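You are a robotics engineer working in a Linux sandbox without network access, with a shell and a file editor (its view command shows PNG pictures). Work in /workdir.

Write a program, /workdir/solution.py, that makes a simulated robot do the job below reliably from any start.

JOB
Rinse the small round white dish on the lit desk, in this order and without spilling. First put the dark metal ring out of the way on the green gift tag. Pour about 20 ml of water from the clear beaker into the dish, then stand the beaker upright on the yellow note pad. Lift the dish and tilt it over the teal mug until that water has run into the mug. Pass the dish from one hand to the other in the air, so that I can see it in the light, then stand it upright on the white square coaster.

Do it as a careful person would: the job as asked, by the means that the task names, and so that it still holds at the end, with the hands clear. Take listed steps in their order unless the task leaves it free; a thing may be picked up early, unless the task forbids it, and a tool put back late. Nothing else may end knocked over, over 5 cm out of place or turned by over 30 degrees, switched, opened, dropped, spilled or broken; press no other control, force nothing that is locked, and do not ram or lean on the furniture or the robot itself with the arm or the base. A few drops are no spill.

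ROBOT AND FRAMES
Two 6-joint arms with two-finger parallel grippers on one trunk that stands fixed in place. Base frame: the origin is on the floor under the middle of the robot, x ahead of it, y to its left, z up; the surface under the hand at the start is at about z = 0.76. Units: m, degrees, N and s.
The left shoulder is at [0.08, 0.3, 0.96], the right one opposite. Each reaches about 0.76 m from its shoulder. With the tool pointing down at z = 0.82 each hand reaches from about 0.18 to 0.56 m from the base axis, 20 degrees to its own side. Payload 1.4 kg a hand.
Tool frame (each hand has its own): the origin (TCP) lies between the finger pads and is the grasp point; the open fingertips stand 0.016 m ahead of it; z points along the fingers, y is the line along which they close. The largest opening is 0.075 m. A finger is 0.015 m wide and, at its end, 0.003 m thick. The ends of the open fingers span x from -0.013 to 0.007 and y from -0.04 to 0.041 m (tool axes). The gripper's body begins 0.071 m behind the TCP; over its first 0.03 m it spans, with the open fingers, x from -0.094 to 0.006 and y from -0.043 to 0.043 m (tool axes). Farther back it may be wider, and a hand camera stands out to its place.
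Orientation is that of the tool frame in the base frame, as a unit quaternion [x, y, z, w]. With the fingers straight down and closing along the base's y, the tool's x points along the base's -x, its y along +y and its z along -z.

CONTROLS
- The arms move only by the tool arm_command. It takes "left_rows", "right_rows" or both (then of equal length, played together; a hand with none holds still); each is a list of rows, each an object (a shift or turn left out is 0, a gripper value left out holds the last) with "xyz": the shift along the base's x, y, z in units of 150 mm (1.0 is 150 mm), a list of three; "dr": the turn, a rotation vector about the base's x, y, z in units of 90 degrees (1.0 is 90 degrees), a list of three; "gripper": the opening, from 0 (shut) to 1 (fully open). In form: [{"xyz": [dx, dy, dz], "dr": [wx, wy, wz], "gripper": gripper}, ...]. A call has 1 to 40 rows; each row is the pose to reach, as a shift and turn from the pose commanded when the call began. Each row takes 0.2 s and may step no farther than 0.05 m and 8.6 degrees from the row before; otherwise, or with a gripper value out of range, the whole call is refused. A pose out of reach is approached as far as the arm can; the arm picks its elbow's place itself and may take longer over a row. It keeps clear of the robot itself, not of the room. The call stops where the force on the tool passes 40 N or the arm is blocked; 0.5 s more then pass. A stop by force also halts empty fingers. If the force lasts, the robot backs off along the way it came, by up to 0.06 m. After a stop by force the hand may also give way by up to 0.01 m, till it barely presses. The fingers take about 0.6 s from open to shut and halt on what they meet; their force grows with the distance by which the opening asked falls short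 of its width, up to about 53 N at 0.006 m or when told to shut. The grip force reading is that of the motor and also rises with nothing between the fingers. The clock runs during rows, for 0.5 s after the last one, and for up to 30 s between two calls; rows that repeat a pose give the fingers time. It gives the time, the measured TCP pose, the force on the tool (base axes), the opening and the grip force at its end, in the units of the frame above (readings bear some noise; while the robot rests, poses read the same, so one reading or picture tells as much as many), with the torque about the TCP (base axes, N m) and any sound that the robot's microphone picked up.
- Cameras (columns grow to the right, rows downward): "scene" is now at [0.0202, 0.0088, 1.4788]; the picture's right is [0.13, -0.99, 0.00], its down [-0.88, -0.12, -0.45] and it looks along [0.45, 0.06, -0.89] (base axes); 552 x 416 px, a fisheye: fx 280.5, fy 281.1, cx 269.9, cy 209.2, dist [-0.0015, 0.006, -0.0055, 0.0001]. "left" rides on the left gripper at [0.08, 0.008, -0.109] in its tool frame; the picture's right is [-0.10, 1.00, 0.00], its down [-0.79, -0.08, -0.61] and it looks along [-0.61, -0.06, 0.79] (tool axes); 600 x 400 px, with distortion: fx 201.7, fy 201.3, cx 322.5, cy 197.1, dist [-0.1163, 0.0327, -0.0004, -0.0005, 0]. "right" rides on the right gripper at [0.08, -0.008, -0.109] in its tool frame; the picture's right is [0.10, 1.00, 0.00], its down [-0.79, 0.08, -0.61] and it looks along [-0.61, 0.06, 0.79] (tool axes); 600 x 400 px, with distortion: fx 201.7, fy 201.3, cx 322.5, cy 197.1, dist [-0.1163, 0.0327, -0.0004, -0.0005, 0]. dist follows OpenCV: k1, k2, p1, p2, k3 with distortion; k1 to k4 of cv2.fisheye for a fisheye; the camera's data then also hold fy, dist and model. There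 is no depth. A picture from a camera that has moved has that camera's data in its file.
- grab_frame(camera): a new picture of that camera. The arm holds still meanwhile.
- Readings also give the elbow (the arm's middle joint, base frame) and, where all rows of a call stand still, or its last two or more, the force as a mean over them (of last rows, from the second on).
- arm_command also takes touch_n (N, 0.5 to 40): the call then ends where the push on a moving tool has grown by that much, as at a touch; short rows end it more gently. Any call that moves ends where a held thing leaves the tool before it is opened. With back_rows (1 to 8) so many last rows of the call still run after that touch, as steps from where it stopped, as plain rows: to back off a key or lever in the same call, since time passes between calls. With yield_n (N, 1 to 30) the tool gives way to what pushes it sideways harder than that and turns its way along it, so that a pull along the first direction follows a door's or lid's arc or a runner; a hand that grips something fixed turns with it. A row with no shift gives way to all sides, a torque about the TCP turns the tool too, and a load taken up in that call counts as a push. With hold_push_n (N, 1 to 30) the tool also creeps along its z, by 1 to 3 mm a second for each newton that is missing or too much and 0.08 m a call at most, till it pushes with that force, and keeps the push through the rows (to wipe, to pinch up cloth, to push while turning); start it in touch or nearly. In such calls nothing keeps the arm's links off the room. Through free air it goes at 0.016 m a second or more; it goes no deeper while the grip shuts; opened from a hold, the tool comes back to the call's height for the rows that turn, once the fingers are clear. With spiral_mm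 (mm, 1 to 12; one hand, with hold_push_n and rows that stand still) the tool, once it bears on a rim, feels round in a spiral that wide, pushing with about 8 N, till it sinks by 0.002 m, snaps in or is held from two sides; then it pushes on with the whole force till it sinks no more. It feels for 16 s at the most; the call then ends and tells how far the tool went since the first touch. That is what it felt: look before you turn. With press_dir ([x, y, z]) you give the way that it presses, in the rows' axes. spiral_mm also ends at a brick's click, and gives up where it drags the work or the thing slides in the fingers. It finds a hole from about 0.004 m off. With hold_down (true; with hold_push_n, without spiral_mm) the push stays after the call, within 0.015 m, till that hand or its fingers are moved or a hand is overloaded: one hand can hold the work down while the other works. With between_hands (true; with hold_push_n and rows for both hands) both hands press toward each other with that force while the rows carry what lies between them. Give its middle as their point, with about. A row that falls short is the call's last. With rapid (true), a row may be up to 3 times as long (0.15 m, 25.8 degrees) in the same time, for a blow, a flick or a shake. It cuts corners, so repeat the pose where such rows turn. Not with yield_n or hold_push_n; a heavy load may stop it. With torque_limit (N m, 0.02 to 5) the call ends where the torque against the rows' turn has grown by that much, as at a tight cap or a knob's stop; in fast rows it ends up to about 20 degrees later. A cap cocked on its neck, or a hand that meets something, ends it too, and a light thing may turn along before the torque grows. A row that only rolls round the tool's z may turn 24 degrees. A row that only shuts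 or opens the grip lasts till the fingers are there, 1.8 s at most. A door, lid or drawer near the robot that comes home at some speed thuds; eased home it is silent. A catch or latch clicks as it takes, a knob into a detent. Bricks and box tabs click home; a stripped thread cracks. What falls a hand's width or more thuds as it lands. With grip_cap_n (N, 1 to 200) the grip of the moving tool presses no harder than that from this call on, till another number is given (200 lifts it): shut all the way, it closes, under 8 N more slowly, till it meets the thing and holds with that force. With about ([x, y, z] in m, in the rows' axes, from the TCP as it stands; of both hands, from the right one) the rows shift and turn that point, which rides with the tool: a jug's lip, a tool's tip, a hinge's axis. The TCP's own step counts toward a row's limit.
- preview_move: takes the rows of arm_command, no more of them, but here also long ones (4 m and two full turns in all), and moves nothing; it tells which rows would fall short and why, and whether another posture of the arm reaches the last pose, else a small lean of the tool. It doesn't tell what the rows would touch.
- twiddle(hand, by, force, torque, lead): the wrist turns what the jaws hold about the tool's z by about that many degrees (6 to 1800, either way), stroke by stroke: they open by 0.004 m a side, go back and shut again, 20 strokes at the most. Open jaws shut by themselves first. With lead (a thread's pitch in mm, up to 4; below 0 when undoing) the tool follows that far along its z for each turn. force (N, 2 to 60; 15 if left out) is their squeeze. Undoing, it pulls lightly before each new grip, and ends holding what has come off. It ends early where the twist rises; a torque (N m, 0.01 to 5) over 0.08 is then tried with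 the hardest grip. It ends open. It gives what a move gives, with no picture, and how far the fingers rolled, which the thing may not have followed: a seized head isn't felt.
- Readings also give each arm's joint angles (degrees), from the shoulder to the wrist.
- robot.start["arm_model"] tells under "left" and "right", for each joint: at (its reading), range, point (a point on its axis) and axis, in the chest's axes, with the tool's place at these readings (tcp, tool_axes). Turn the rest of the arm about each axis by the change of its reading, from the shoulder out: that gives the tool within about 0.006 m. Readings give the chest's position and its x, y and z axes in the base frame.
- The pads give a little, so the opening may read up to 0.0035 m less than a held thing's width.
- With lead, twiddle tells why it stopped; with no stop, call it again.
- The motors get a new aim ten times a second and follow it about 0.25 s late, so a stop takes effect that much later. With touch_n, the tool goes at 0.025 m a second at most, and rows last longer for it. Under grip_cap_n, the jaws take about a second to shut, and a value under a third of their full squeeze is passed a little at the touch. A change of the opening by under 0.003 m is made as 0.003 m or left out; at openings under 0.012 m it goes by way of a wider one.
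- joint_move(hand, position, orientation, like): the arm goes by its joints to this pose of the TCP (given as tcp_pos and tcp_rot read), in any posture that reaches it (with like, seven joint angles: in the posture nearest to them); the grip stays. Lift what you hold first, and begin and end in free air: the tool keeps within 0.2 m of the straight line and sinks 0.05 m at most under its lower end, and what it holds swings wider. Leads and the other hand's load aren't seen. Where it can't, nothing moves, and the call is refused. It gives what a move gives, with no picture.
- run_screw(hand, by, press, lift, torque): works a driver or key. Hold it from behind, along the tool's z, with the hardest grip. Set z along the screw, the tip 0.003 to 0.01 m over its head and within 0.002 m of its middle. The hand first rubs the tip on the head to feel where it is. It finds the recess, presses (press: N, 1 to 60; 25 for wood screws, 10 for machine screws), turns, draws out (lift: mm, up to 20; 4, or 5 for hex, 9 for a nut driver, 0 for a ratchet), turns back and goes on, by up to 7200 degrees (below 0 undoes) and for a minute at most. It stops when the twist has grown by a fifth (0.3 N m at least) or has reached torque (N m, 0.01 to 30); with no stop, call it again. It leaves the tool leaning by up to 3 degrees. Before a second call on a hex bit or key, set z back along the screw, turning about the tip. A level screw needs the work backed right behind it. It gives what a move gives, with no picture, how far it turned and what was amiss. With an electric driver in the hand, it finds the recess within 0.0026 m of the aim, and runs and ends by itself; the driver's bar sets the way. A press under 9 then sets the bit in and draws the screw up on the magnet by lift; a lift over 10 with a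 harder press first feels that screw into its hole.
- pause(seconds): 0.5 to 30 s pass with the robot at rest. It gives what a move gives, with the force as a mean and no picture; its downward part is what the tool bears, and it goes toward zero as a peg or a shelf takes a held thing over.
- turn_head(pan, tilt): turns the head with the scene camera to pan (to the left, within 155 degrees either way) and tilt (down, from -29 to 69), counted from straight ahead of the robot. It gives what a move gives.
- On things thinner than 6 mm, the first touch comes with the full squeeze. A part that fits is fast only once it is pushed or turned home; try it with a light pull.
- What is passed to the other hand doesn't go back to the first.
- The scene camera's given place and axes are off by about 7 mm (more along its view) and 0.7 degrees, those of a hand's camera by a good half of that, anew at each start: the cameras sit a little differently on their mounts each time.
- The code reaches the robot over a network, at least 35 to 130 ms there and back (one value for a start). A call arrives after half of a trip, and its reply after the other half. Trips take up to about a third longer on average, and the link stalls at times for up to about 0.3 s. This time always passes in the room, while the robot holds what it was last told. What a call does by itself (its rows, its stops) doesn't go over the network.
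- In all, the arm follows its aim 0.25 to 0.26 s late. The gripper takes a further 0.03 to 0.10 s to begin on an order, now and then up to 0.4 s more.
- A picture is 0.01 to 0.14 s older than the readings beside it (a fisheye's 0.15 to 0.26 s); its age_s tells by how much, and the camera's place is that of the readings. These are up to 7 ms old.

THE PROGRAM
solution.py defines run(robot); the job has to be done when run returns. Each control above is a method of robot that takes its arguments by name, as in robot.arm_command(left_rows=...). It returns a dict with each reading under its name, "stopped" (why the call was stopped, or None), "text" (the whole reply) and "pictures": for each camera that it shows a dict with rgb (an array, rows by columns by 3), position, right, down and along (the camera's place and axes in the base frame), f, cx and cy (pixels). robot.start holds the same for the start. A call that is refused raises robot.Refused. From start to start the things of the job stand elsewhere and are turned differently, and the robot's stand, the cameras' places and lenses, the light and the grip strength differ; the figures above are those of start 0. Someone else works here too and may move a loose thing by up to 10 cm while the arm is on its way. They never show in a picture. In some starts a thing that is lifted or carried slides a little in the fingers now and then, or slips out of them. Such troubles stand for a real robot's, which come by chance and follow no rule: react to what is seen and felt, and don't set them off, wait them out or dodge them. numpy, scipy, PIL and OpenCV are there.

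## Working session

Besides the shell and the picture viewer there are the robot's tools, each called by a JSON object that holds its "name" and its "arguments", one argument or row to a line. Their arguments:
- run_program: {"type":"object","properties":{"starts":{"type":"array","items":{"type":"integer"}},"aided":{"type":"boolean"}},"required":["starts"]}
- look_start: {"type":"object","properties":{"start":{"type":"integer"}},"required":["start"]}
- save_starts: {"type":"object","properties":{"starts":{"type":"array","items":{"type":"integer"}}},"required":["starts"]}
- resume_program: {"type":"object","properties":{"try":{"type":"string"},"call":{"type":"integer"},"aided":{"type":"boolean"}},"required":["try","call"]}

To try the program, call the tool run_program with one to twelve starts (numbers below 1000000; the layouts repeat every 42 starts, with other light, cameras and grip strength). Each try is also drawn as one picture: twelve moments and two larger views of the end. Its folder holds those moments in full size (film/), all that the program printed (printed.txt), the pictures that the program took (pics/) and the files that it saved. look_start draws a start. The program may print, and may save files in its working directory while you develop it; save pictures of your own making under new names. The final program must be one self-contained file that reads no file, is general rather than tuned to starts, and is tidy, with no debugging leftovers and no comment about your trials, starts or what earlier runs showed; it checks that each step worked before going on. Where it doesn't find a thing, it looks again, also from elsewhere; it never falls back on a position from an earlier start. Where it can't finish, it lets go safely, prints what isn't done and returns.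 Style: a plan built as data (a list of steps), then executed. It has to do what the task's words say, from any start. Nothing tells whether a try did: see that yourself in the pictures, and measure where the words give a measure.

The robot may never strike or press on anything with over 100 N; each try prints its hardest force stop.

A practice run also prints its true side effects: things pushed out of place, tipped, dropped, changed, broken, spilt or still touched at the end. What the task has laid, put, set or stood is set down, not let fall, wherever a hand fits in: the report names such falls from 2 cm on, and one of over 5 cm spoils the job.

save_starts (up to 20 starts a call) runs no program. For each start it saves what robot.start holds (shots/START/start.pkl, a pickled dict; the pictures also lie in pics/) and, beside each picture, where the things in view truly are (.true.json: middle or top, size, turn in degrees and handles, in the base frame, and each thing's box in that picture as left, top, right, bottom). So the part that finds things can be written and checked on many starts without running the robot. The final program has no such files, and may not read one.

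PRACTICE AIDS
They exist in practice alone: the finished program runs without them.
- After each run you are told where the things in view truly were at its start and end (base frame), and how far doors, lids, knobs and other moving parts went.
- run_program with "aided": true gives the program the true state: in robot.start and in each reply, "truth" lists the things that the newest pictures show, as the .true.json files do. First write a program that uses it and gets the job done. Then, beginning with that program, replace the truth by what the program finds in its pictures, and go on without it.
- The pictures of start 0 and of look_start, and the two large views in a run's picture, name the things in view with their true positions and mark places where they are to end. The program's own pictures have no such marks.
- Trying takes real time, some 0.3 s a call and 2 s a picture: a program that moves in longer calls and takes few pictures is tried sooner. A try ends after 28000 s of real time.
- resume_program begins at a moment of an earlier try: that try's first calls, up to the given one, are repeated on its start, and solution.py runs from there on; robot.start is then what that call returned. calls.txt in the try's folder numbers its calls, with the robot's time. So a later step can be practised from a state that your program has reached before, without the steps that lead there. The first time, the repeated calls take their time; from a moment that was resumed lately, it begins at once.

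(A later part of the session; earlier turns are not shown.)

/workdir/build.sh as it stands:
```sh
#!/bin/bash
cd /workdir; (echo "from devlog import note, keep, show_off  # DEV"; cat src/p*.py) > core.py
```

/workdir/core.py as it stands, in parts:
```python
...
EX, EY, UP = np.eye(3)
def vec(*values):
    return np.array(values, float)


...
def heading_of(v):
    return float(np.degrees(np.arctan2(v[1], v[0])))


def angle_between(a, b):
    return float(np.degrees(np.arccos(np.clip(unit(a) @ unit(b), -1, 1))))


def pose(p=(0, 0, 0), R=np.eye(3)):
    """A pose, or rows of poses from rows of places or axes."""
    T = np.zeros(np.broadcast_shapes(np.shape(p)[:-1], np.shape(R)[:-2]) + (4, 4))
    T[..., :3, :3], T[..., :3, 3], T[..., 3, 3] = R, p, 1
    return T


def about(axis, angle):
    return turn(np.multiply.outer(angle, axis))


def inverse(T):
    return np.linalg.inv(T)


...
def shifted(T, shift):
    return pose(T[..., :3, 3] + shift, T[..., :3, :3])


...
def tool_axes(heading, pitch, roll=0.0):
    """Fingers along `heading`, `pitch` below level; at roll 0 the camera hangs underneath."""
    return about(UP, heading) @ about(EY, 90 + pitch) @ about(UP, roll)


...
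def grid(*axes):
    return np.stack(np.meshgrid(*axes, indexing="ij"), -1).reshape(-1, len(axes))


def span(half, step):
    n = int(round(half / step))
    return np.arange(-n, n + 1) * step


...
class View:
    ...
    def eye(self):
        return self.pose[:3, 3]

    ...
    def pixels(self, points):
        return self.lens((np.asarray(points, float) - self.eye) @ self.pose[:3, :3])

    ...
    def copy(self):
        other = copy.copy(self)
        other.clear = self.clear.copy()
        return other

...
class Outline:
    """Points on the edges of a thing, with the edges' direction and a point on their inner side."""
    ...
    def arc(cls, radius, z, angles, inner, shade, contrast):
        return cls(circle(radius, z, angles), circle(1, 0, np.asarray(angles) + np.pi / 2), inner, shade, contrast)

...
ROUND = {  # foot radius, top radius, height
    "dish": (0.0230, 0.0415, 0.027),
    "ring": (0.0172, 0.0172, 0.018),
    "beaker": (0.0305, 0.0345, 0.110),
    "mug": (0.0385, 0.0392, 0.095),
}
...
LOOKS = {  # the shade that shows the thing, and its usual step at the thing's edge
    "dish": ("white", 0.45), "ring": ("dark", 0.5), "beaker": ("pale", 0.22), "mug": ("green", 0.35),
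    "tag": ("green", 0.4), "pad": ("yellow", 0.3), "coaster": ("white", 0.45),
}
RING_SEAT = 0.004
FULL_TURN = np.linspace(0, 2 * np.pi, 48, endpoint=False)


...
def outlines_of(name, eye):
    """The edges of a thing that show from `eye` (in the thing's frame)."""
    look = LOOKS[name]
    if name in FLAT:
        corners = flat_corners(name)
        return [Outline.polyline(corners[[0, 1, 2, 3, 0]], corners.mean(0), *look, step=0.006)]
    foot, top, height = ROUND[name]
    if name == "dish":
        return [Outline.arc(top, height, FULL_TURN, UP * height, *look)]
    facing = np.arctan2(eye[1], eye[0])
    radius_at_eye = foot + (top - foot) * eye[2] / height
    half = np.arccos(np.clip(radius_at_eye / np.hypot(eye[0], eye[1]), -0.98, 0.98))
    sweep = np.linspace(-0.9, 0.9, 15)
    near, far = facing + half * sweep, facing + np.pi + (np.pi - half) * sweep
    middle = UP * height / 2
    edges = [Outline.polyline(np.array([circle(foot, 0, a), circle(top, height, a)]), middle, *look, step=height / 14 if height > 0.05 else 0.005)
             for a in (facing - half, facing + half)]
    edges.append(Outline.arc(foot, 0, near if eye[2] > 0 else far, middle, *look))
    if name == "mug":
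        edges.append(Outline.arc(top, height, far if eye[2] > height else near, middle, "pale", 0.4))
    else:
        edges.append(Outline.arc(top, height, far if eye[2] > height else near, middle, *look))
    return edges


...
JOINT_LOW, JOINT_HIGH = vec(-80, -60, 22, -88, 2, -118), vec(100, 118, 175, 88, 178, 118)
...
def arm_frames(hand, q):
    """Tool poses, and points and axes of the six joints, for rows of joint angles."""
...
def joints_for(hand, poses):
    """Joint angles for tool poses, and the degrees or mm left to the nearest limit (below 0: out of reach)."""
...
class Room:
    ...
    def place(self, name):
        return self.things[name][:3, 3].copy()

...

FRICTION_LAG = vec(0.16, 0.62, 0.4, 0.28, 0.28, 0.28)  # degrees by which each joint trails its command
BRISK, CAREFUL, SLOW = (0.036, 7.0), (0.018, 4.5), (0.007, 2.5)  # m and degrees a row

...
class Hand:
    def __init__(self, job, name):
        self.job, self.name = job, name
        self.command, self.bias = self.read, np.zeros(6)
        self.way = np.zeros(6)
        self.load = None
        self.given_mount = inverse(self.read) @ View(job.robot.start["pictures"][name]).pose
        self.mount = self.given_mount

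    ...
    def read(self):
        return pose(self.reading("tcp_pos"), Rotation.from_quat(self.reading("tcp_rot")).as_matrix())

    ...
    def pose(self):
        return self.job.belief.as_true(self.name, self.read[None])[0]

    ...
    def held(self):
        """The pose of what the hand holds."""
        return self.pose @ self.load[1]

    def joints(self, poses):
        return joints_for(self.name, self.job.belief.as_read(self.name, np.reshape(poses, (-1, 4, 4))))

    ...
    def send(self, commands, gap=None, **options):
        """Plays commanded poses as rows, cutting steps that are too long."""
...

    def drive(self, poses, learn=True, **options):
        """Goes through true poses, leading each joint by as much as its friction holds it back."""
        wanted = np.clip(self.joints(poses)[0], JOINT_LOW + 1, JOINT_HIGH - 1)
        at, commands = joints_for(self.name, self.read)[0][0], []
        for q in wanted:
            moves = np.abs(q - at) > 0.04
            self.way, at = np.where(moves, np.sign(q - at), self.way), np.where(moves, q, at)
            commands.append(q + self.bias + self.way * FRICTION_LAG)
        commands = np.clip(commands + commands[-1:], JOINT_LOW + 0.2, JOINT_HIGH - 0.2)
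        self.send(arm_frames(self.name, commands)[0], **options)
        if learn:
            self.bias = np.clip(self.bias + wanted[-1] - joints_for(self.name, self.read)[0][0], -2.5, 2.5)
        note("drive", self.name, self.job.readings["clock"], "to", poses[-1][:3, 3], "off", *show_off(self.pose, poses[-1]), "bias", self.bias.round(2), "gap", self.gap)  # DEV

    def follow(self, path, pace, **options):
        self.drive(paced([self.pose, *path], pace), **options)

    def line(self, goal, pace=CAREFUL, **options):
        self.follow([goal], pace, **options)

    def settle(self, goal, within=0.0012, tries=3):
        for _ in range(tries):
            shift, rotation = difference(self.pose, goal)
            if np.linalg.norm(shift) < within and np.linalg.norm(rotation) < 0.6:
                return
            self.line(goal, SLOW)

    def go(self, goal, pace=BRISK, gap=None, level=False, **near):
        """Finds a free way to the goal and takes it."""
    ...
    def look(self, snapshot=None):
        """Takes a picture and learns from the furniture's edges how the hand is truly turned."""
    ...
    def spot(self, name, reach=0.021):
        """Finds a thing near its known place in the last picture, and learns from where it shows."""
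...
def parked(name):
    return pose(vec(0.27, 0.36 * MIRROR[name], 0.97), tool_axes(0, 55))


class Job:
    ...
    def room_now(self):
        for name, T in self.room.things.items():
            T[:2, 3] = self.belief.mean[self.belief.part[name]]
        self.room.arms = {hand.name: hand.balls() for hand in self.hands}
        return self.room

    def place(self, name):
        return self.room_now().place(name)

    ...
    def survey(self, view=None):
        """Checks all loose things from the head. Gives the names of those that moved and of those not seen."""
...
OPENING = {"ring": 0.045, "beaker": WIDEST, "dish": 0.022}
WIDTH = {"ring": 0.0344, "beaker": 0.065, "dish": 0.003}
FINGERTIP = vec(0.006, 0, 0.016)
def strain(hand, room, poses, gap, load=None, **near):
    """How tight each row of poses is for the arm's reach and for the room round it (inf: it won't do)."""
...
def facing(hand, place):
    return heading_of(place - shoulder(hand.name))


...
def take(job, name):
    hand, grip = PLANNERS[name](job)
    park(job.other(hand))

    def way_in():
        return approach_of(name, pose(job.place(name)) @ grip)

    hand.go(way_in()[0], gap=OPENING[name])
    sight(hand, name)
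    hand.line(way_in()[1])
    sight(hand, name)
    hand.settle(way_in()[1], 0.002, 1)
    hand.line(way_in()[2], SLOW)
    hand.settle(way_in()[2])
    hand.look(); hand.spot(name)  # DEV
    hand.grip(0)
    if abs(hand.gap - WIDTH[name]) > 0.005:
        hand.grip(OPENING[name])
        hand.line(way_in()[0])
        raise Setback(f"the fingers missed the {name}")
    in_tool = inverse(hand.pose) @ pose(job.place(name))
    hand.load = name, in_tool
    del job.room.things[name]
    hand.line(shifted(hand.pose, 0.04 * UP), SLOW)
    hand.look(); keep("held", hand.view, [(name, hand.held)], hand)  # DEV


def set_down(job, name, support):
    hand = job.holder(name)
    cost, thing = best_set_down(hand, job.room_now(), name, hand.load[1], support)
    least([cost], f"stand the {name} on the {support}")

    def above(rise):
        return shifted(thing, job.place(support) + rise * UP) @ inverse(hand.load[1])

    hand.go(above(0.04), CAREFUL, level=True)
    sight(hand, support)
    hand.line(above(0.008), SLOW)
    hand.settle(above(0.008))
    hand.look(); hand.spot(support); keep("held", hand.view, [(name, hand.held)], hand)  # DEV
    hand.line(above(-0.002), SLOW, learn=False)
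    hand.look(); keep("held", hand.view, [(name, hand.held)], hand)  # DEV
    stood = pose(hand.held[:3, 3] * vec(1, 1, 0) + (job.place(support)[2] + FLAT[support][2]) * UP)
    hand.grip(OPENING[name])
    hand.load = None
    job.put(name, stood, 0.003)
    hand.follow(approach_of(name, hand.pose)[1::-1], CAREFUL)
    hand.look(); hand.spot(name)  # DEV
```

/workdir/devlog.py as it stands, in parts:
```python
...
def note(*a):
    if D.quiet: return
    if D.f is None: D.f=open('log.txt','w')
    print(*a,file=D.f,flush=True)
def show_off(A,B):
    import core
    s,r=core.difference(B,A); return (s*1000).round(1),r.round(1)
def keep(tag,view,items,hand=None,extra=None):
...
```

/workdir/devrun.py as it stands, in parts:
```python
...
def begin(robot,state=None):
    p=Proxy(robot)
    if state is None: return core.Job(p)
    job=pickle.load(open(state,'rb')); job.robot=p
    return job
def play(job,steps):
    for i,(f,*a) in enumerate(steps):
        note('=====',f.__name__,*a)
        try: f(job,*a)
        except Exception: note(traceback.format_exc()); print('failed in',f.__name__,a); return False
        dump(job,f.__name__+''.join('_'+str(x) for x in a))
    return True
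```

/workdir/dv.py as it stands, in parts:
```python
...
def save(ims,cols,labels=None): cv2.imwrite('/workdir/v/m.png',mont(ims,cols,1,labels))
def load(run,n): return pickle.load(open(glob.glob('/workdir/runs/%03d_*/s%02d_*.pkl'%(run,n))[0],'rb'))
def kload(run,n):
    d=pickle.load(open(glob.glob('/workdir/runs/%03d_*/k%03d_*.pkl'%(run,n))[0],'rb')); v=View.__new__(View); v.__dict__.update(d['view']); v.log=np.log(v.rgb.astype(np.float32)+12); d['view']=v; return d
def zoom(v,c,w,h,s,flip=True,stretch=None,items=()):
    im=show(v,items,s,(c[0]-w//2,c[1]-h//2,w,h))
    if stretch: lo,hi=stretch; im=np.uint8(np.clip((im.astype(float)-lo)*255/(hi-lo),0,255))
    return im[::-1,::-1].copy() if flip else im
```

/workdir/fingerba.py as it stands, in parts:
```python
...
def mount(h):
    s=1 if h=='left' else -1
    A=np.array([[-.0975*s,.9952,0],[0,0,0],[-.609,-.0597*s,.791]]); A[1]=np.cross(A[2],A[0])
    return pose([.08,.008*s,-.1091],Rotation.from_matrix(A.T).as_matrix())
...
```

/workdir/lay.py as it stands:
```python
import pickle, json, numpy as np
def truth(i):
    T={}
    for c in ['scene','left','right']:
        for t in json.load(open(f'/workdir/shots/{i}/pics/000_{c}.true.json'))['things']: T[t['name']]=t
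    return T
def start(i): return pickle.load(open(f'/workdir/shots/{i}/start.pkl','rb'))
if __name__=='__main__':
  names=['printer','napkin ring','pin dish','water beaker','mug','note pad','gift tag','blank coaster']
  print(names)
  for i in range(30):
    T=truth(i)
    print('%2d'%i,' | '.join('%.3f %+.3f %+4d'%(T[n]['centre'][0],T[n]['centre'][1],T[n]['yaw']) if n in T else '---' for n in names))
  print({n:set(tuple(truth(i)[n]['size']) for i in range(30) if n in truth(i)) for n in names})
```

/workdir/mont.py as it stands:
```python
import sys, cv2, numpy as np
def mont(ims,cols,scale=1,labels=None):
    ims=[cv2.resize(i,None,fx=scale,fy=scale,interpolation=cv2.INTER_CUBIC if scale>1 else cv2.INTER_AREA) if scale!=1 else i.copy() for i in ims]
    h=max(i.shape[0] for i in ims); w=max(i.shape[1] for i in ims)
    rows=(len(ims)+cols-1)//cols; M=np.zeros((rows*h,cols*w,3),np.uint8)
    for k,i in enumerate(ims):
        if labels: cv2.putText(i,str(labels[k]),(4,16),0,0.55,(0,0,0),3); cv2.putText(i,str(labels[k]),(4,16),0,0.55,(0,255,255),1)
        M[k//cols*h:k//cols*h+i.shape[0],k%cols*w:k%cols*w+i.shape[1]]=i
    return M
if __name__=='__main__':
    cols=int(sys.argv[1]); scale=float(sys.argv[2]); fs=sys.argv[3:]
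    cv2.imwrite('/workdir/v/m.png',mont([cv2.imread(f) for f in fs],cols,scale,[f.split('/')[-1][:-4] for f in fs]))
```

View /workdir/v/m.png

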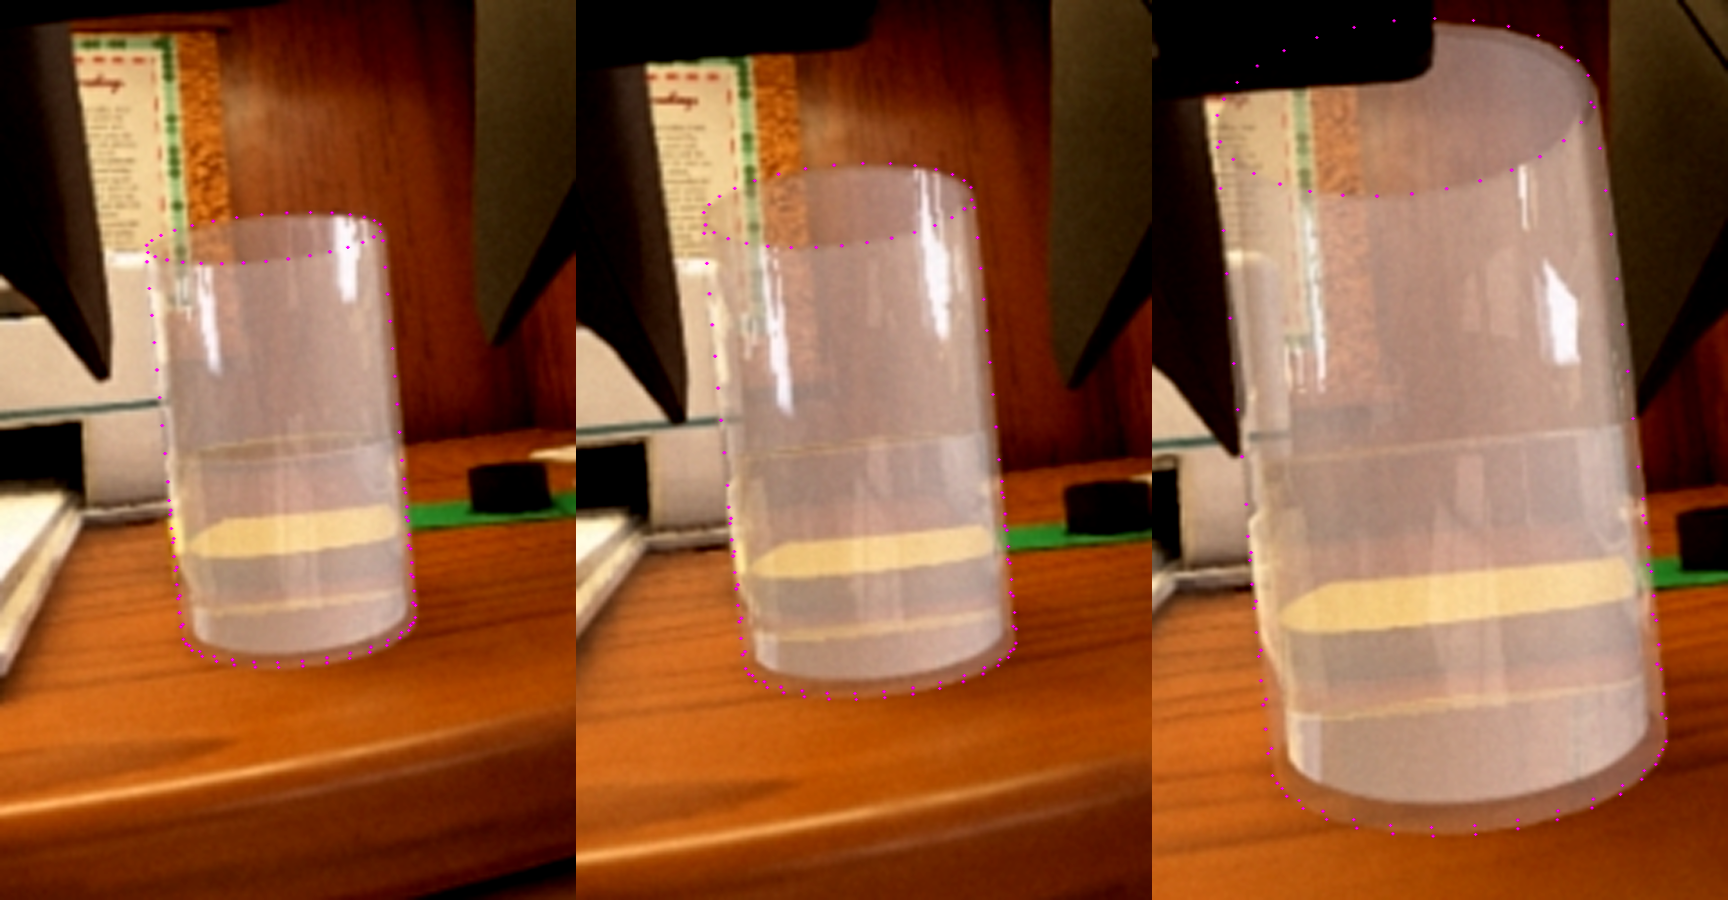

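```bash
cd /workdir && python3 - <<'E'
p='src/p3_things.py'; s=open(p).read()
s=s.replace('"beaker": (0.0305, 0.0345, 0.110)','"beaker": (0.0333, 0.0345, 0.110)').replace('"beaker": ("pale", 0.22)','"beaker": ("pale", 0.15)')
s=s.replace('''    edges.append(Outline.arc(foot, 0, near if eye[2] > 0 else far, middle, *look))
''','''    edges.append(Outline.arc(foot, {"mug": 0.004, "beaker": 0.001}.get(name, 0), near if eye[2] > 0 else far, middle, *look))
    if name == "beaker" and np.linalg.norm(eye) < 0.35:
        edges.append(Outline.arc(WATER_RADIUS, WATER_FLOOR, near if eye[2] > 0 else far, middle, "pale", 0.1))
''')
s=s.replace("RING_SEAT = 0.004\n","RING_SEAT = 0.004\nWATER_RADIUS, WATER_FLOOR = 0.0302, 0.0035  # in the beaker\n")
open(p,'w').write(s)
p='src/p6_hand.py'; s=open(p).read()
a=s.index('    def drive('); b=s.index('    def follow(')
s=s[:a]+'''    def droop(self, q):
        """Degrees by which the joints would give under each kg of the load, for rows of joint angles."""
        if not self.load:
            return np.zeros_like(q)
        T, points, axes = arm_frames(self.name, q)
        middle = T[:, :3] @ self.load[1] @ vec(0, 0, 0.4 * ROUND[self.load[0]][2], 1)
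        return JOINT_GIVE * (np.cross(middle[:, None] - points, -9.81 * UP) * axes).sum(-1)

    def drive(self, poses, learn=0.6, bearing=True, **options):
        """Goes through true poses, leading each joint by as much as friction and load hold it back."""
        wanted = np.clip(self.joints(poses)[0], JOINT_LOW + 1, JOINT_HIGH - 1)
        wanted = np.vstack([wanted, wanted[-1]])
        mass = MASS[self.load[0]] if self.load and bearing else 0.0
        start = at = joints_for(self.name, self.read)[0][0]
        commands = []
        for q, droop in zip(wanted, self.droop(wanted)):
            moves = np.abs(q - at) > 0.1
            self.way, at = np.where(moves, np.sign(q - at), self.way), np.where(moves, q, at)
            self.lead += 0.6 * (self.way * FRICTION_LAG - self.lead)
            self.borne += 0.5 * (mass - self.borne)
            commands.append(q + self.bias + self.lead - self.borne * droop)
        self.send(arm_frames(self.name, np.clip(commands, JOINT_LOW + 0.2, JOINT_HIGH - 0.2))[0], **options)
        short = wanted[-1] - joints_for(self.name, self.read)[0][0]
        self.bias = np.clip(self.bias + learn * short * (at != start), -1.5, 1.5)
        note("drive", self.name, self.job.readings["clock"], "to", poses[-1][:3, 3], "off", *show_off(self.pose, poses[-1]), "bias", self.bias.round(2), "gap", self.gap)  # DEV

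'''+s[b:]
s=s.replace('''        self.way = np.zeros(6)
''','''        self.way, self.lead, self.borne = np.zeros(6), np.zeros(6), 0.0
''')
s=s.replace('''FRICTION_LAG = vec(0.16, 0.62, 0.4, 0.28, 0.28, 0.28)  # degrees by which each joint trails its command
''','''FRICTION_LAG = vec(0.13, 0.58, 0.34, 0.24, 0.24, 0.24)  # degrees by which each joint trails its command
JOINT_GIVE = vec(0.72, 0.72, 0.72, 2.9, 2.9, 2.9)  # degrees per N m
MASS = {"ring": 0.02, "beaker": 0.29, "dish": 0.07}
''')
s=s.replace('''within=0.0012, tries=3):''','''within=0.0016, tries=2):''').replace('''np.linalg.norm(rotation) < 0.6:
                return
            self.line(goal, SLOW)''','''np.linalg.norm(rotation) < 0.8:
                return
            self.line(goal, SLOW, learn=learn)''').replace("tries=2):","tries=2, learn=0.6):")
open(p,'w').write(s)
p='src/p9_steps.py'; s=open(p).read()
s=s.replace('''    hand.line(way_in()[2], SLOW)
    hand.settle(way_in()[2])
    hand.look(); hand.spot(name)  # DEV
''','''    hand.line(way_in()[2], SLOW, learn=0)
    hand.settle(way_in()[2], 0.002, 1, learn=0)
''').replace("hand.line(above(-0.002), SLOW, learn=False)\n","hand.line(above(-0.002), SLOW, learn=0)\n    hand.line(above(-0.002), SLOW, learn=0, bearing=False)\n")
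open(p,'w').write(s)
p='src/p8_plan.py'; s=open(p).read()
s=s.replace('"beaker": 0.065,','"beaker": 0.068,')
s+='''

def pouring(dish, heading, spin, tilts, rise=0.0):
    """Poses of the beaker with its lip over the dish, as low as its wall and its foot allow."""
    _, top, height = ROUND["beaker"]
    _, dish_top, dish_height = ROUND["dish"]
    slope = np.radians(np.clip(tilts, 1, 89))
    over_rim = dish_height + 0.014 + np.minimum((dish_top - 0.004) / np.tan(slope), height * np.cos(slope))
    over_desk = 0.016 + height * np.cos(slope)
    lips = np.multiply.outer(np.maximum(over_rim, over_desk) + rise, UP) - 0.006 * EX
    return pose(dish, about(UP, heading)) @ pose(lips, about(EY, tilts)) @ pose(-vec(top, 0, height)) @ pose(R=about(UP, spin))
'''
open(p,'w').write(s)
E
./build.sh; cat > solution.py <<'E'
import sys; sys.path.insert(0,'/workdir')
from devrun import *
from core import *
def exp(job):
    L,R=job.hands
    for h in job.hands: h.lead=h.way*FRICTION_LAG; h.borne=0.0
    L.bias[:]=0; L.borne=.29
    name,it=L.load; it[:3,3]+=inverse(L.pose)[:3,:3]@vec(-.002,0,0)
    g=inverse(it); room=job.room_now(); D=job.place('dish')
    L.line(shifted(L.pose,.02*UP),SLOW); L.look(); keep('held',L.view,[(name,L.held)],L); L.spot('dish')
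    D=job.place('dish'); hd=facing(L,D)-90
    P=lambda t: pouring(D,hd,90-heading_of(g[:3,2]),np.asarray(t,float),.003)@g
    note('strain',[strain(L,room,P([t])[None],L.gap,L.load,low=True) for t in (0,20,40,60,70,80)])
    L.go(P(0),CAREFUL,level=True); L.follow(P(np.arange(5,41,5)),CAREFUL)
    room=job.room_now()
    tries=grid(span(60,10),[55,65,75],[.2,.24],[0,10,20,30],[40,50,60]); hs=facing(R,D)+tries[:,0]; A=tool_axes(hs,tries[:,1],0); sight=tool_axes(hs+0,tries[:,4])[:,:,2]
    poses=pose(D+.01*UP-sight*tries[:,2:3]-A@R.mount[:3,3],A); c=strain(R,room,poses,.075)*3+abs(tries[:,4]-55)/20+tries[:,2]*10+abs(tries[:,1]-tries[:,4]-10)/20+abs(tries[:,0]-10)/60
    k=c.argmin(); note('observer',tries[k],c[k]); R.go(poses[k],gap=.075); R.look(); R.spot('dish')
    for t in [50,56,60,62,64,66,68,70,72,74]:
        L.follow(P([t-1,t]),(.004,.7)); L.look(); tilt=angle_between(L.held[:3,2],UP); note('TILT',t,tilt)
        keep('pour',L.view,[],L,tilt); R.look(); keep('watch',R.view,[],R,tilt)
    L.follow(P(np.arange(70,-1,-5)),CAREFUL); R.look(); keep('watch',R.view,[],R); L.look(); keep('held',L.view,[(name,L.held)],L)
    job.survey(); R.go(parked('right'))
def run(robot):
    job=begin(robot,'/workdir/runs/006_start2/state_take_beaker.pkl')
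    play(job,[(exp,),(set_down,'beaker','pad')])
E
```

```text
(no output)
```

{"name": "resume_program", "arguments": {
  "try": "006_start2",
  "call": 56
}}

```text
start 2: the program ran to its end; ended at 172 s after 52 calls; force stops 0; side effects: spilled 33 ml or g; something was spilt; picture: runs/007_start2/film.png
truly, at the start (base frame, m): napkin ring middle [0.47, 0.03, 0.773], turned -90.0 degrees; gift tag middle [0.575, 0.047, 0.761], turned -19.0 degrees; water beaker middle [0.47, 0.17, 0.815], turned -90.0 degrees; pin dish middle [0.47, 0.03, 0.773], turned -90.0 degrees; note pad middle [0.565, 0.165, 0.766], turned -90.0 degrees; mug middle [0.52, -0.139, 0.807], turned 113.0 degrees; blank coaster middle [0.681, -0.097, 0.762], turned 6.0 degrees; bookplate middle [0.55, -0.4, 0.761], turned -94.0 degrees; copy paper stack middle [0.587, 0.36, 0.776], turned -90.0 degrees; stapler head middle [0.518, -0.54, 0.808], turned to -0.0 degrees (shut 0.0, open 12.0); desk light switch middle [0.638, -0.158, 0.866], slid to 0.012 (shut 0.0, open 0.012); stapler middle [0.52, -0.54, 0.78], turned -90.0 degrees; desk top drawer middle [0.597, 0.223, 0.663], slid to 0.0 (shut 0.0, open 0.368); printer test page button middle [0.68, 0.465, 0.912], slid to -0.0 (shut 0.0, open 0.002); printer power button middle [0.68, 0.495, 0.912], slid to -0.0 (shut 0.0, open 0.002); printer middle [0.661, 0.36, 0.834], turned -90.0 degrees
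truly, at the end (base frame, m): napkin ring middle [0.576, 0.047, 0.77], turned -87.0 degrees; gift tag middle [0.575, 0.047, 0.761], turned -19.0 degrees; water beaker middle [0.576, 0.164, 0.827], turned -91.0 degrees; pin dish middle [0.466, 0.031, 0.773], turned -89.0 degrees; note pad middle [0.565, 0.165, 0.766], turned -90.0 degrees; mug middle [0.52, -0.139, 0.807], turned 113.0 degrees; blank coaster middle [0.681, -0.097, 0.762], turned 6.0 degrees; copy paper stack middle [0.587, 0.36, 0.776], turned -90.0 degrees; desk top drawer middle [0.597, 0.223, 0.663], slid to 0.0 (shut 0.0, open 0.368); printer middle [0.661, 0.36, 0.834], turned -90.0 degrees; printer test page button middle [0.68, 0.465, 0.912], slid to -0.0 (shut 0.0, open 0.002); stapler head middle [0.518, -0.54, 0.808], turned to -0.0 degrees (shut 0.0, open 12.0); bookplate middle [0.55, -0.4, 0.761], turned -94.0 degrees; desk middle drawer middle [0.593, 0.223, 0.502], slid to 0.0 (shut 0.0, open 0.368); desk light switch middle [0.638, -0.158, 0.866], slid to 0.012 (shut 0.0, open 0.012); printer toner lid middle [0.808, 0.36, 0.914], turned to -0.0 degrees (shut 0.0, open 80.0)
truly, parts that move: stapler head turns from 0 (shut) to 12 (open) degrees: -0 at the start, -0 to -0 on the way, -0 at the end; desk light switch slides from 0 (shut) to 12 (open) mm: 12 at the start, 12 to 12 on the way, 12 at the end; desk top drawer slides from 0 (shut) to 368 (open) mm: 0 at the start, 0 to 0 on the way, 0 at the end; printer test page button slides from 0 (shut) to 2 (open) mm: -0 at the start, -0 to -0 on the way, -0 at the end; printer power button slides from 0 (shut) to 2 (open) mm: -0 at the start, -0 to -0 on the way, -0 at the end; hole punch lever turns from 0 (shut) to 32 (open)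 degrees: -0 at the start, -0 to -0 on the way, -0 at the end; hole punch ram slides from 0 (shut) to 16 (open) mm: -0 at the start, -0 to -0 on the way, -0 at the end; desk middle drawer slides from 0 (shut) to 368 (open) mm: 0 at the start, 0 to 0 on the way, 0 at the end
```

```bash
cd /workdir && grep -v '^  >\|^look' runs/007_start2/log.txt | cut -c1-170; cat > t9.py <<'E'
from dv import *
import sys
run=int(sys.argv[1]); ims=[];lab=[]
for f in sorted(glob.glob('runs/%03d_*/k*_watch.pkl'%run)):
    d=kload(run,int(f.split('/k')[1][:3])); v=d['view']; D=d['hand']['things']['dish']
    ims.append(zoom(v,v.pixels(D[:3,3]+[0,0,.025]),130,130,3.5)); lab.append('%.1f'%(d['extra'] or 0))
save(ims,4,lab)
E
python3 t9.py 7
```

```text
===== exp
drive left 103.2 to [0.4751 0.1736 0.8661] off [-3.2  1.5 -4.1] [ 0.5  1.2 -0.1] bias [ 0.   -0.05 -0.   -0.69  0.    0.  ] gap 0.0685
spot left dish score 0.79 off [-1.4  2.1 -0.8] sd [0.6 0.9 0.4]
strain [array([1.0195]), array([0.8473]), array([0.4307]), array([1.7407]), array([inf]), array([inf])]
path left free 0.016
drive left 106.8 to [0.5078 0.0614 0.8674] off [-1.8  2.2 -3.3] [0.5 0.5 0.4] bias [-0.01 -0.06 -0.16 -0.97 -0.25  0.01] gap 0.0685
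drive left 110.1 to [0.5197 0.0801 0.8489] off [ 0.5 -0.3  0. ] [-0.4  0.4 -0.1] bias [ 0.1   0.03 -0.06 -1.28  0.03 -0.24] gap 0.0685
observer [60.   55.    0.24  0.   40.  ] 21.767645880487457
path right free 0.004
drive right 114.7 to [ 0.4787 -0.0236  0.8827] off [-2.5 -0.7 -2.9] [-0.6  0.3  0.2] bias [ 0.03  0.06  0.11 -0.13 -0.04  0.04] gap 0.075
spot right dish score 0.96 off [-4.9  2.   1.7] sd [0.3 0.8 0.7]
drive left 119.7 to [0.5206 0.0815 0.8452] off [-0.3 -0.  -2.4] [ 0.2  0.4 -0.2] bias [ 0.13 -0.08 -0.03 -1.46  0.23 -0.23] gap 0.0681
TILT 50 49.88906095963544
drive left 123.5 to [0.5207 0.0816 0.842 ] off [ 0.1 -1.2  1.5] [-0.5  0.1  0.1] bias [ 0.08  0.1   0.05 -1.5   0.2  -0.54] gap 0.0681
TILT 56 55.61108607700143
drive left 126.9 to [0.5206 0.0814 0.8395] off [ 0.6 -0.2  0.1] [0. 0. 0.] bias [ 0.1   0.09  0.15 -1.5   0.2  -0.53] gap 0.0681
TILT 60 60.01986198900792
drive left 129.4 to [0.5204 0.0812 0.8381] off [-0.3 -0.1  0.4] [0.3 0.  0.1] bias [ 0.04  0.15  0.15 -1.5   0.06 -0.45] gap 0.0681
TILT 62 62.21484745794269
drive left 132.0 to [0.5203 0.081  0.8366] off [-0.2  0.1 -1.2] [-0.1 -0.1 -0.1] bias [ 0.06 -0.03  0.1  -1.19  0.13 -0.46] gap 0.0681
TILT 64 63.953190724646966
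drive left 134.5 to [0.5201 0.0806 0.8351] off [ 0.1 -0.5  0.3] [-0.1  0.1  0. ] bias [ 0.04  0.06  0.17 -1.43  0.12 -0.57] gap 0.0681
TILT 66 65.87365978611156
drive left 137.4 to [0.5199 0.0803 0.8335] off [0.4 0.6 1.4] [ 0.1 -0.4 -0.1] bias [ 0.09  0.02  0.09 -1.    0.17 -0.29] gap 0.0681
TILT 68 68.30271018561976
drive left 140.1 to [0.5196 0.0799 0.8329] off [0.  1.4 0.4] [-0.2 -0.1  0.2] bias [ 0.15  0.07 -0.   -0.89  0.11 -0.39] gap 0.068
TILT 70 69.87055533327045
drive left 142.9 to [0.5193 0.0794 0.8334] off [ 0.4 -0.7  1.7] [-0.2 -0.   0. ] bias [ 0.14  0.26  0.04 -1.12  0.1  -0.49] gap 0.068
TILT 72 71.84859780165404
drive left 145.7 to [0.5189 0.0789 0.8338] off [ 0.6 -0.9  2.3] [-0.2 -0.3 -0.2] bias [ 0.14  0.38  0.05 -1.01  0.2  -0.45] gap 0.068
TILT 74 73.98818421253736
drive left 151.1 to [0.5078 0.0614 0.8674] off [ 1.9 -1.8  2. ] [ 0.4 -0.9 -0.3] bias [-0.02  0.31  0.21 -0.74 -0.01  0.  ] gap 0.068
survey mug score 0.79 [ 0.5415 -0.153   0.76  ] [-1.  0.]
survey dish score 0.97 [0.4752 0.0326 0.76  ] [-5. -0.]
path right free 0.025
drive right 156.2 to [ 0.27 -0.36  0.97] off [-0.1  0.   2. ] [-0.2 -0.2  0.1] bias [-0.03  0.2   0.27 -0.28 -0.11  0.06] gap 0.075
== state exp after call 41 real 296s
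===== set_down beaker pad
path left free 0.024
drive left 159.7 to [0.5842 0.1628 0.8755] off [-0.2 -0.6 -0.9] [ 0.1 -0.1 -0.2] bias [-0.07  0.23  0.15 -0.59 -0.01  0.11] gap 0.068
spot left pad score 1.00 off [ 3.2  2.  -0.2] sd [0.9 0.2 0.4]
drive left 162.5 to [0.5856 0.164  0.8435] off [ 0.5 -0.4  2.4] [-0.1  0.  -0.2] bias [-0.04  0.4   0.3  -0.88  0.13  0.11] gap 0.068
drive left 164.1 to [0.5856 0.164  0.8435] off [1.  0.1 1. ] [-0.1  0.  -0. ] bias [-0.04  0.41  0.46 -1.05  0.19  0.11] gap 0.068
spot left pad score 1.00 off [ 0.9 -0.5 -0.5] sd [0.3 0.1 0.2]
drive left 166.2 to [0.5859 0.1639 0.8335] off [1.1 0.8 3.9] [-0.3 -0.6  0.1] bias [-0.04  0.41  0.46 -1.05  0.19  0.11] gap 0.068
drive left 167.9 to [0.5859 0.1639 0.8335] off [ 1.6 -0.1  3.6] [-0.4 -1.  -0. ] bias [-0.04  0.41  0.46 -1.05  0.19  0.11] gap 0.068
grip left 0.075 -> 0.075 0.0 [0.587  0.1639 0.8346] [-3.1, 1.4, 2.9]
drive left 171.8 to [0.503  0.177  0.8546] off [-1.3  1.5 -3. ] [0.  0.1 0.5] bias [-0.05  0.19  0.19 -0.63 -0.07 -0.02] gap 0.075
spot left beaker score 0.66 off [ 4.6 -3.  -0.3] sd [0.5 0.3 0.2]
== state set_down_beaker_pad after call 52 real 316s
```

View /workdir/v/m.png

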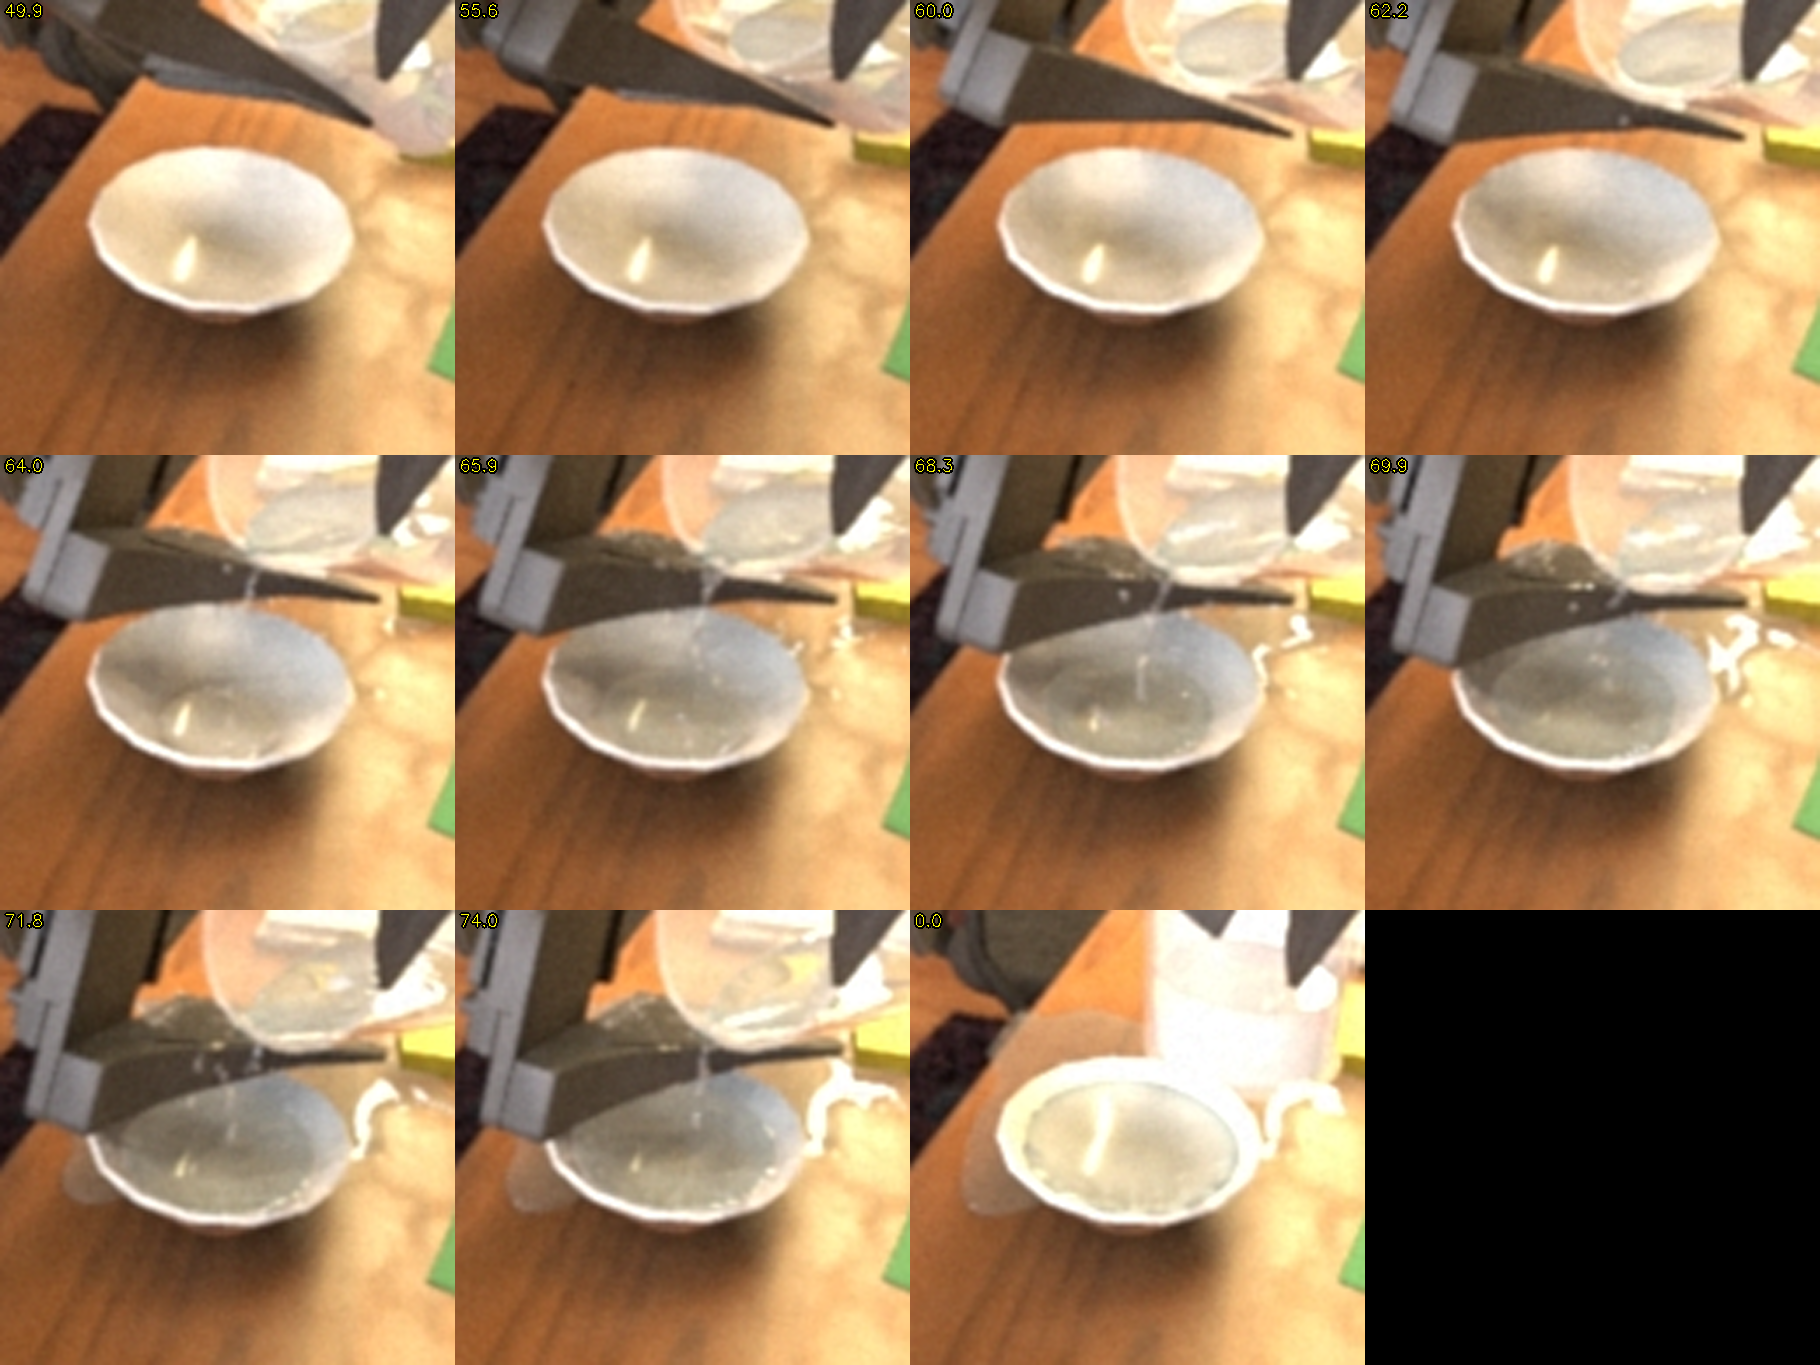

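```bash
cd /workdir && cat > t10.py <<'E'
from dv import *
import sys
run=int(sys.argv[1]); ims=[];lab=[]
for f in sorted(glob.glob('runs/%03d_*/k*_pour.pkl'%run))[2:8]:
    d=kload(run,int(f.split('/k')[1][:3])); v=d['view']; D=d['hand']['things']['dish']
    im=zoom(v,v.pixels(D[:3,3]+[0,0.04,.04]),200,220,3.0,flip=False); im=np.uint8(255*(im/255)**.7); ims.append(np.rot90(im,1).copy()); lab.append('%.1f'%(d['extra'] or 0))
save(ims,3,lab)
E
python3 t10.py 7
```

```text
(no output)
```

View /workdir/v/m.png

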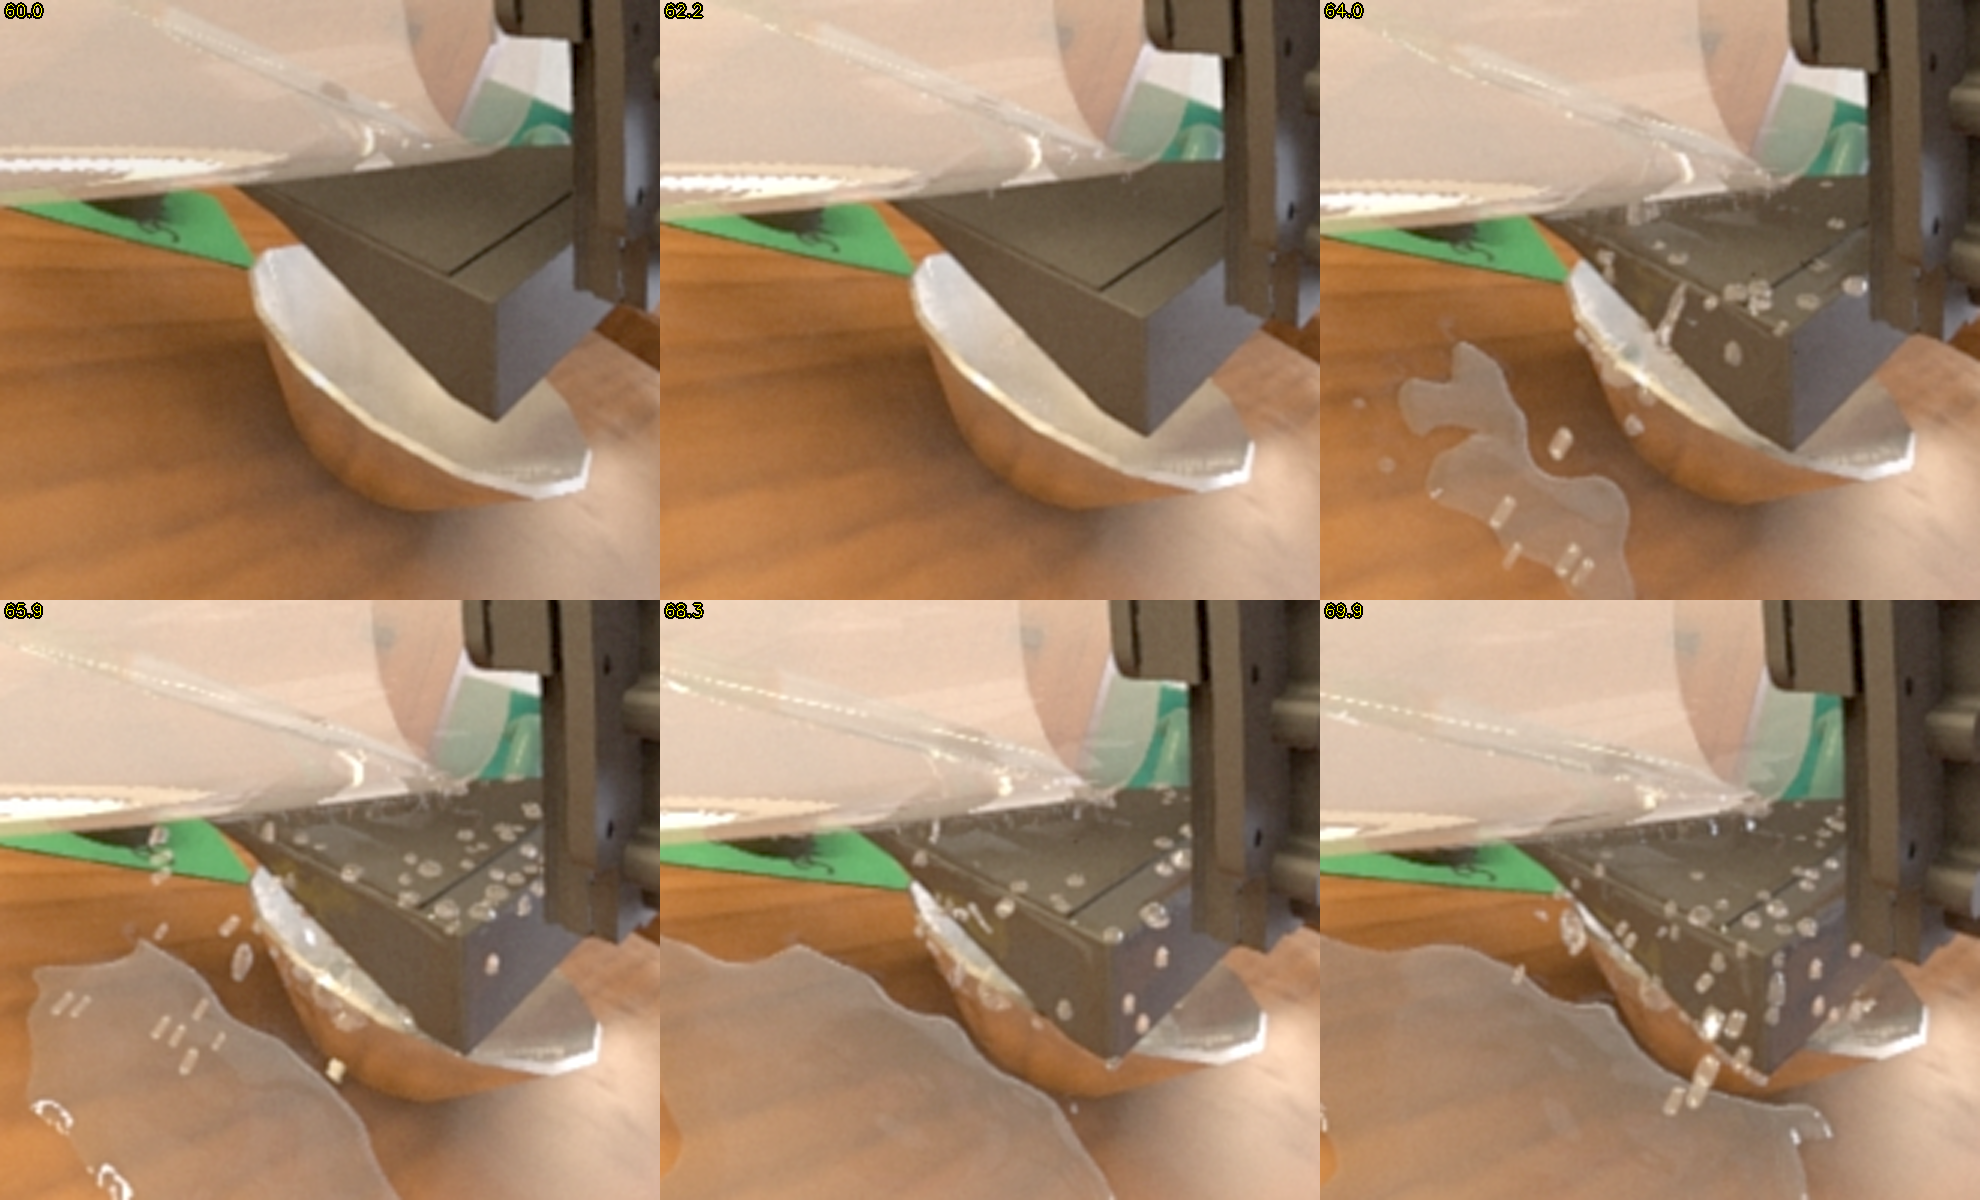

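```bash
cd /workdir && cat > solution.py <<'E'
import sys; sys.path.insert(0,'/workdir')
from devrun import *
from core import *
def exp(job):
    L,R=job.hands
    for h in job.hands: h.lead=h.way*FRICTION_LAG; h.borne=0.0
    L.bias[:]=0; L.bias[3]=-1; L.borne=.29
    name,it=L.load; it[:3,3]+=inverse(L.pose)[:3,:3]@vec(.004,0,-.002)
    g=inverse(it); room=job.room_now(); D=job.place('dish')
    L.line(shifted(L.pose,.02*UP),SLOW); L.look(); keep('held',L.view,[(name,L.held)],L); L.spot('dish')
    D=job.place('dish'); hd=facing(L,D)-90; spin=50
    P=lambda t: pouring(D,hd,spin-heading_of(g[:3,2]),np.asarray(t,float),.0)@g
    note('strain',[strain(L,room,P([t])[None],L.gap,L.load,low=True) for t in (0,20,40,60,70,80)])
    L.go(P(0),CAREFUL,level=True); L.follow(P(np.arange(5,41,5)),CAREFUL)
    room=job.room_now()
    tries=grid(span(60,10),[45,55,65,75],[.2,.24,.28],[0],[35,40,50,60]); hs=facing(R,D)+tries[:,0]; A=tool_axes(hs,tries[:,1],0); sight=tool_axes(hs+0,tries[:,4])[:,:,2]
    poses=pose(D+.01*UP-sight*tries[:,2:3]-A@R.mount[:3,3],A); c=strain(R,room,poses,.075)*3+abs(tries[:,4]-55)/20+tries[:,2]*10+abs(tries[:,1]-tries[:,4]-10)/20+abs(tries[:,0]-10)/60
    k=c.argmin(); note('observer',tries[k],c[k]); R.go(poses[k],gap=.075); R.look(); R.spot('dish')
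    for t in [56,60,61,62,63,64,65,65,65,65]:
        L.follow(P([t]),(.004,.7)); L.look(); tilt=angle_between(L.held[:3,2],UP); note('TILT',t,tilt)
        keep('pour',L.view,[],L,tilt); R.look(); keep('watch',R.view,[],R,tilt)
    L.follow(P(np.arange(60,-1,-5)),CAREFUL); R.look(); keep('watch',R.view,[],R); L.look(); keep('held',L.view,[(name,L.held)],L)
    job.survey(); R.go(parked('right'))
def run(robot):
    job=begin(robot,'/workdir/runs/006_start2/state_take_beaker.pkl')
    play(job,[(exp,)])
E
```

```text
(no output)
```

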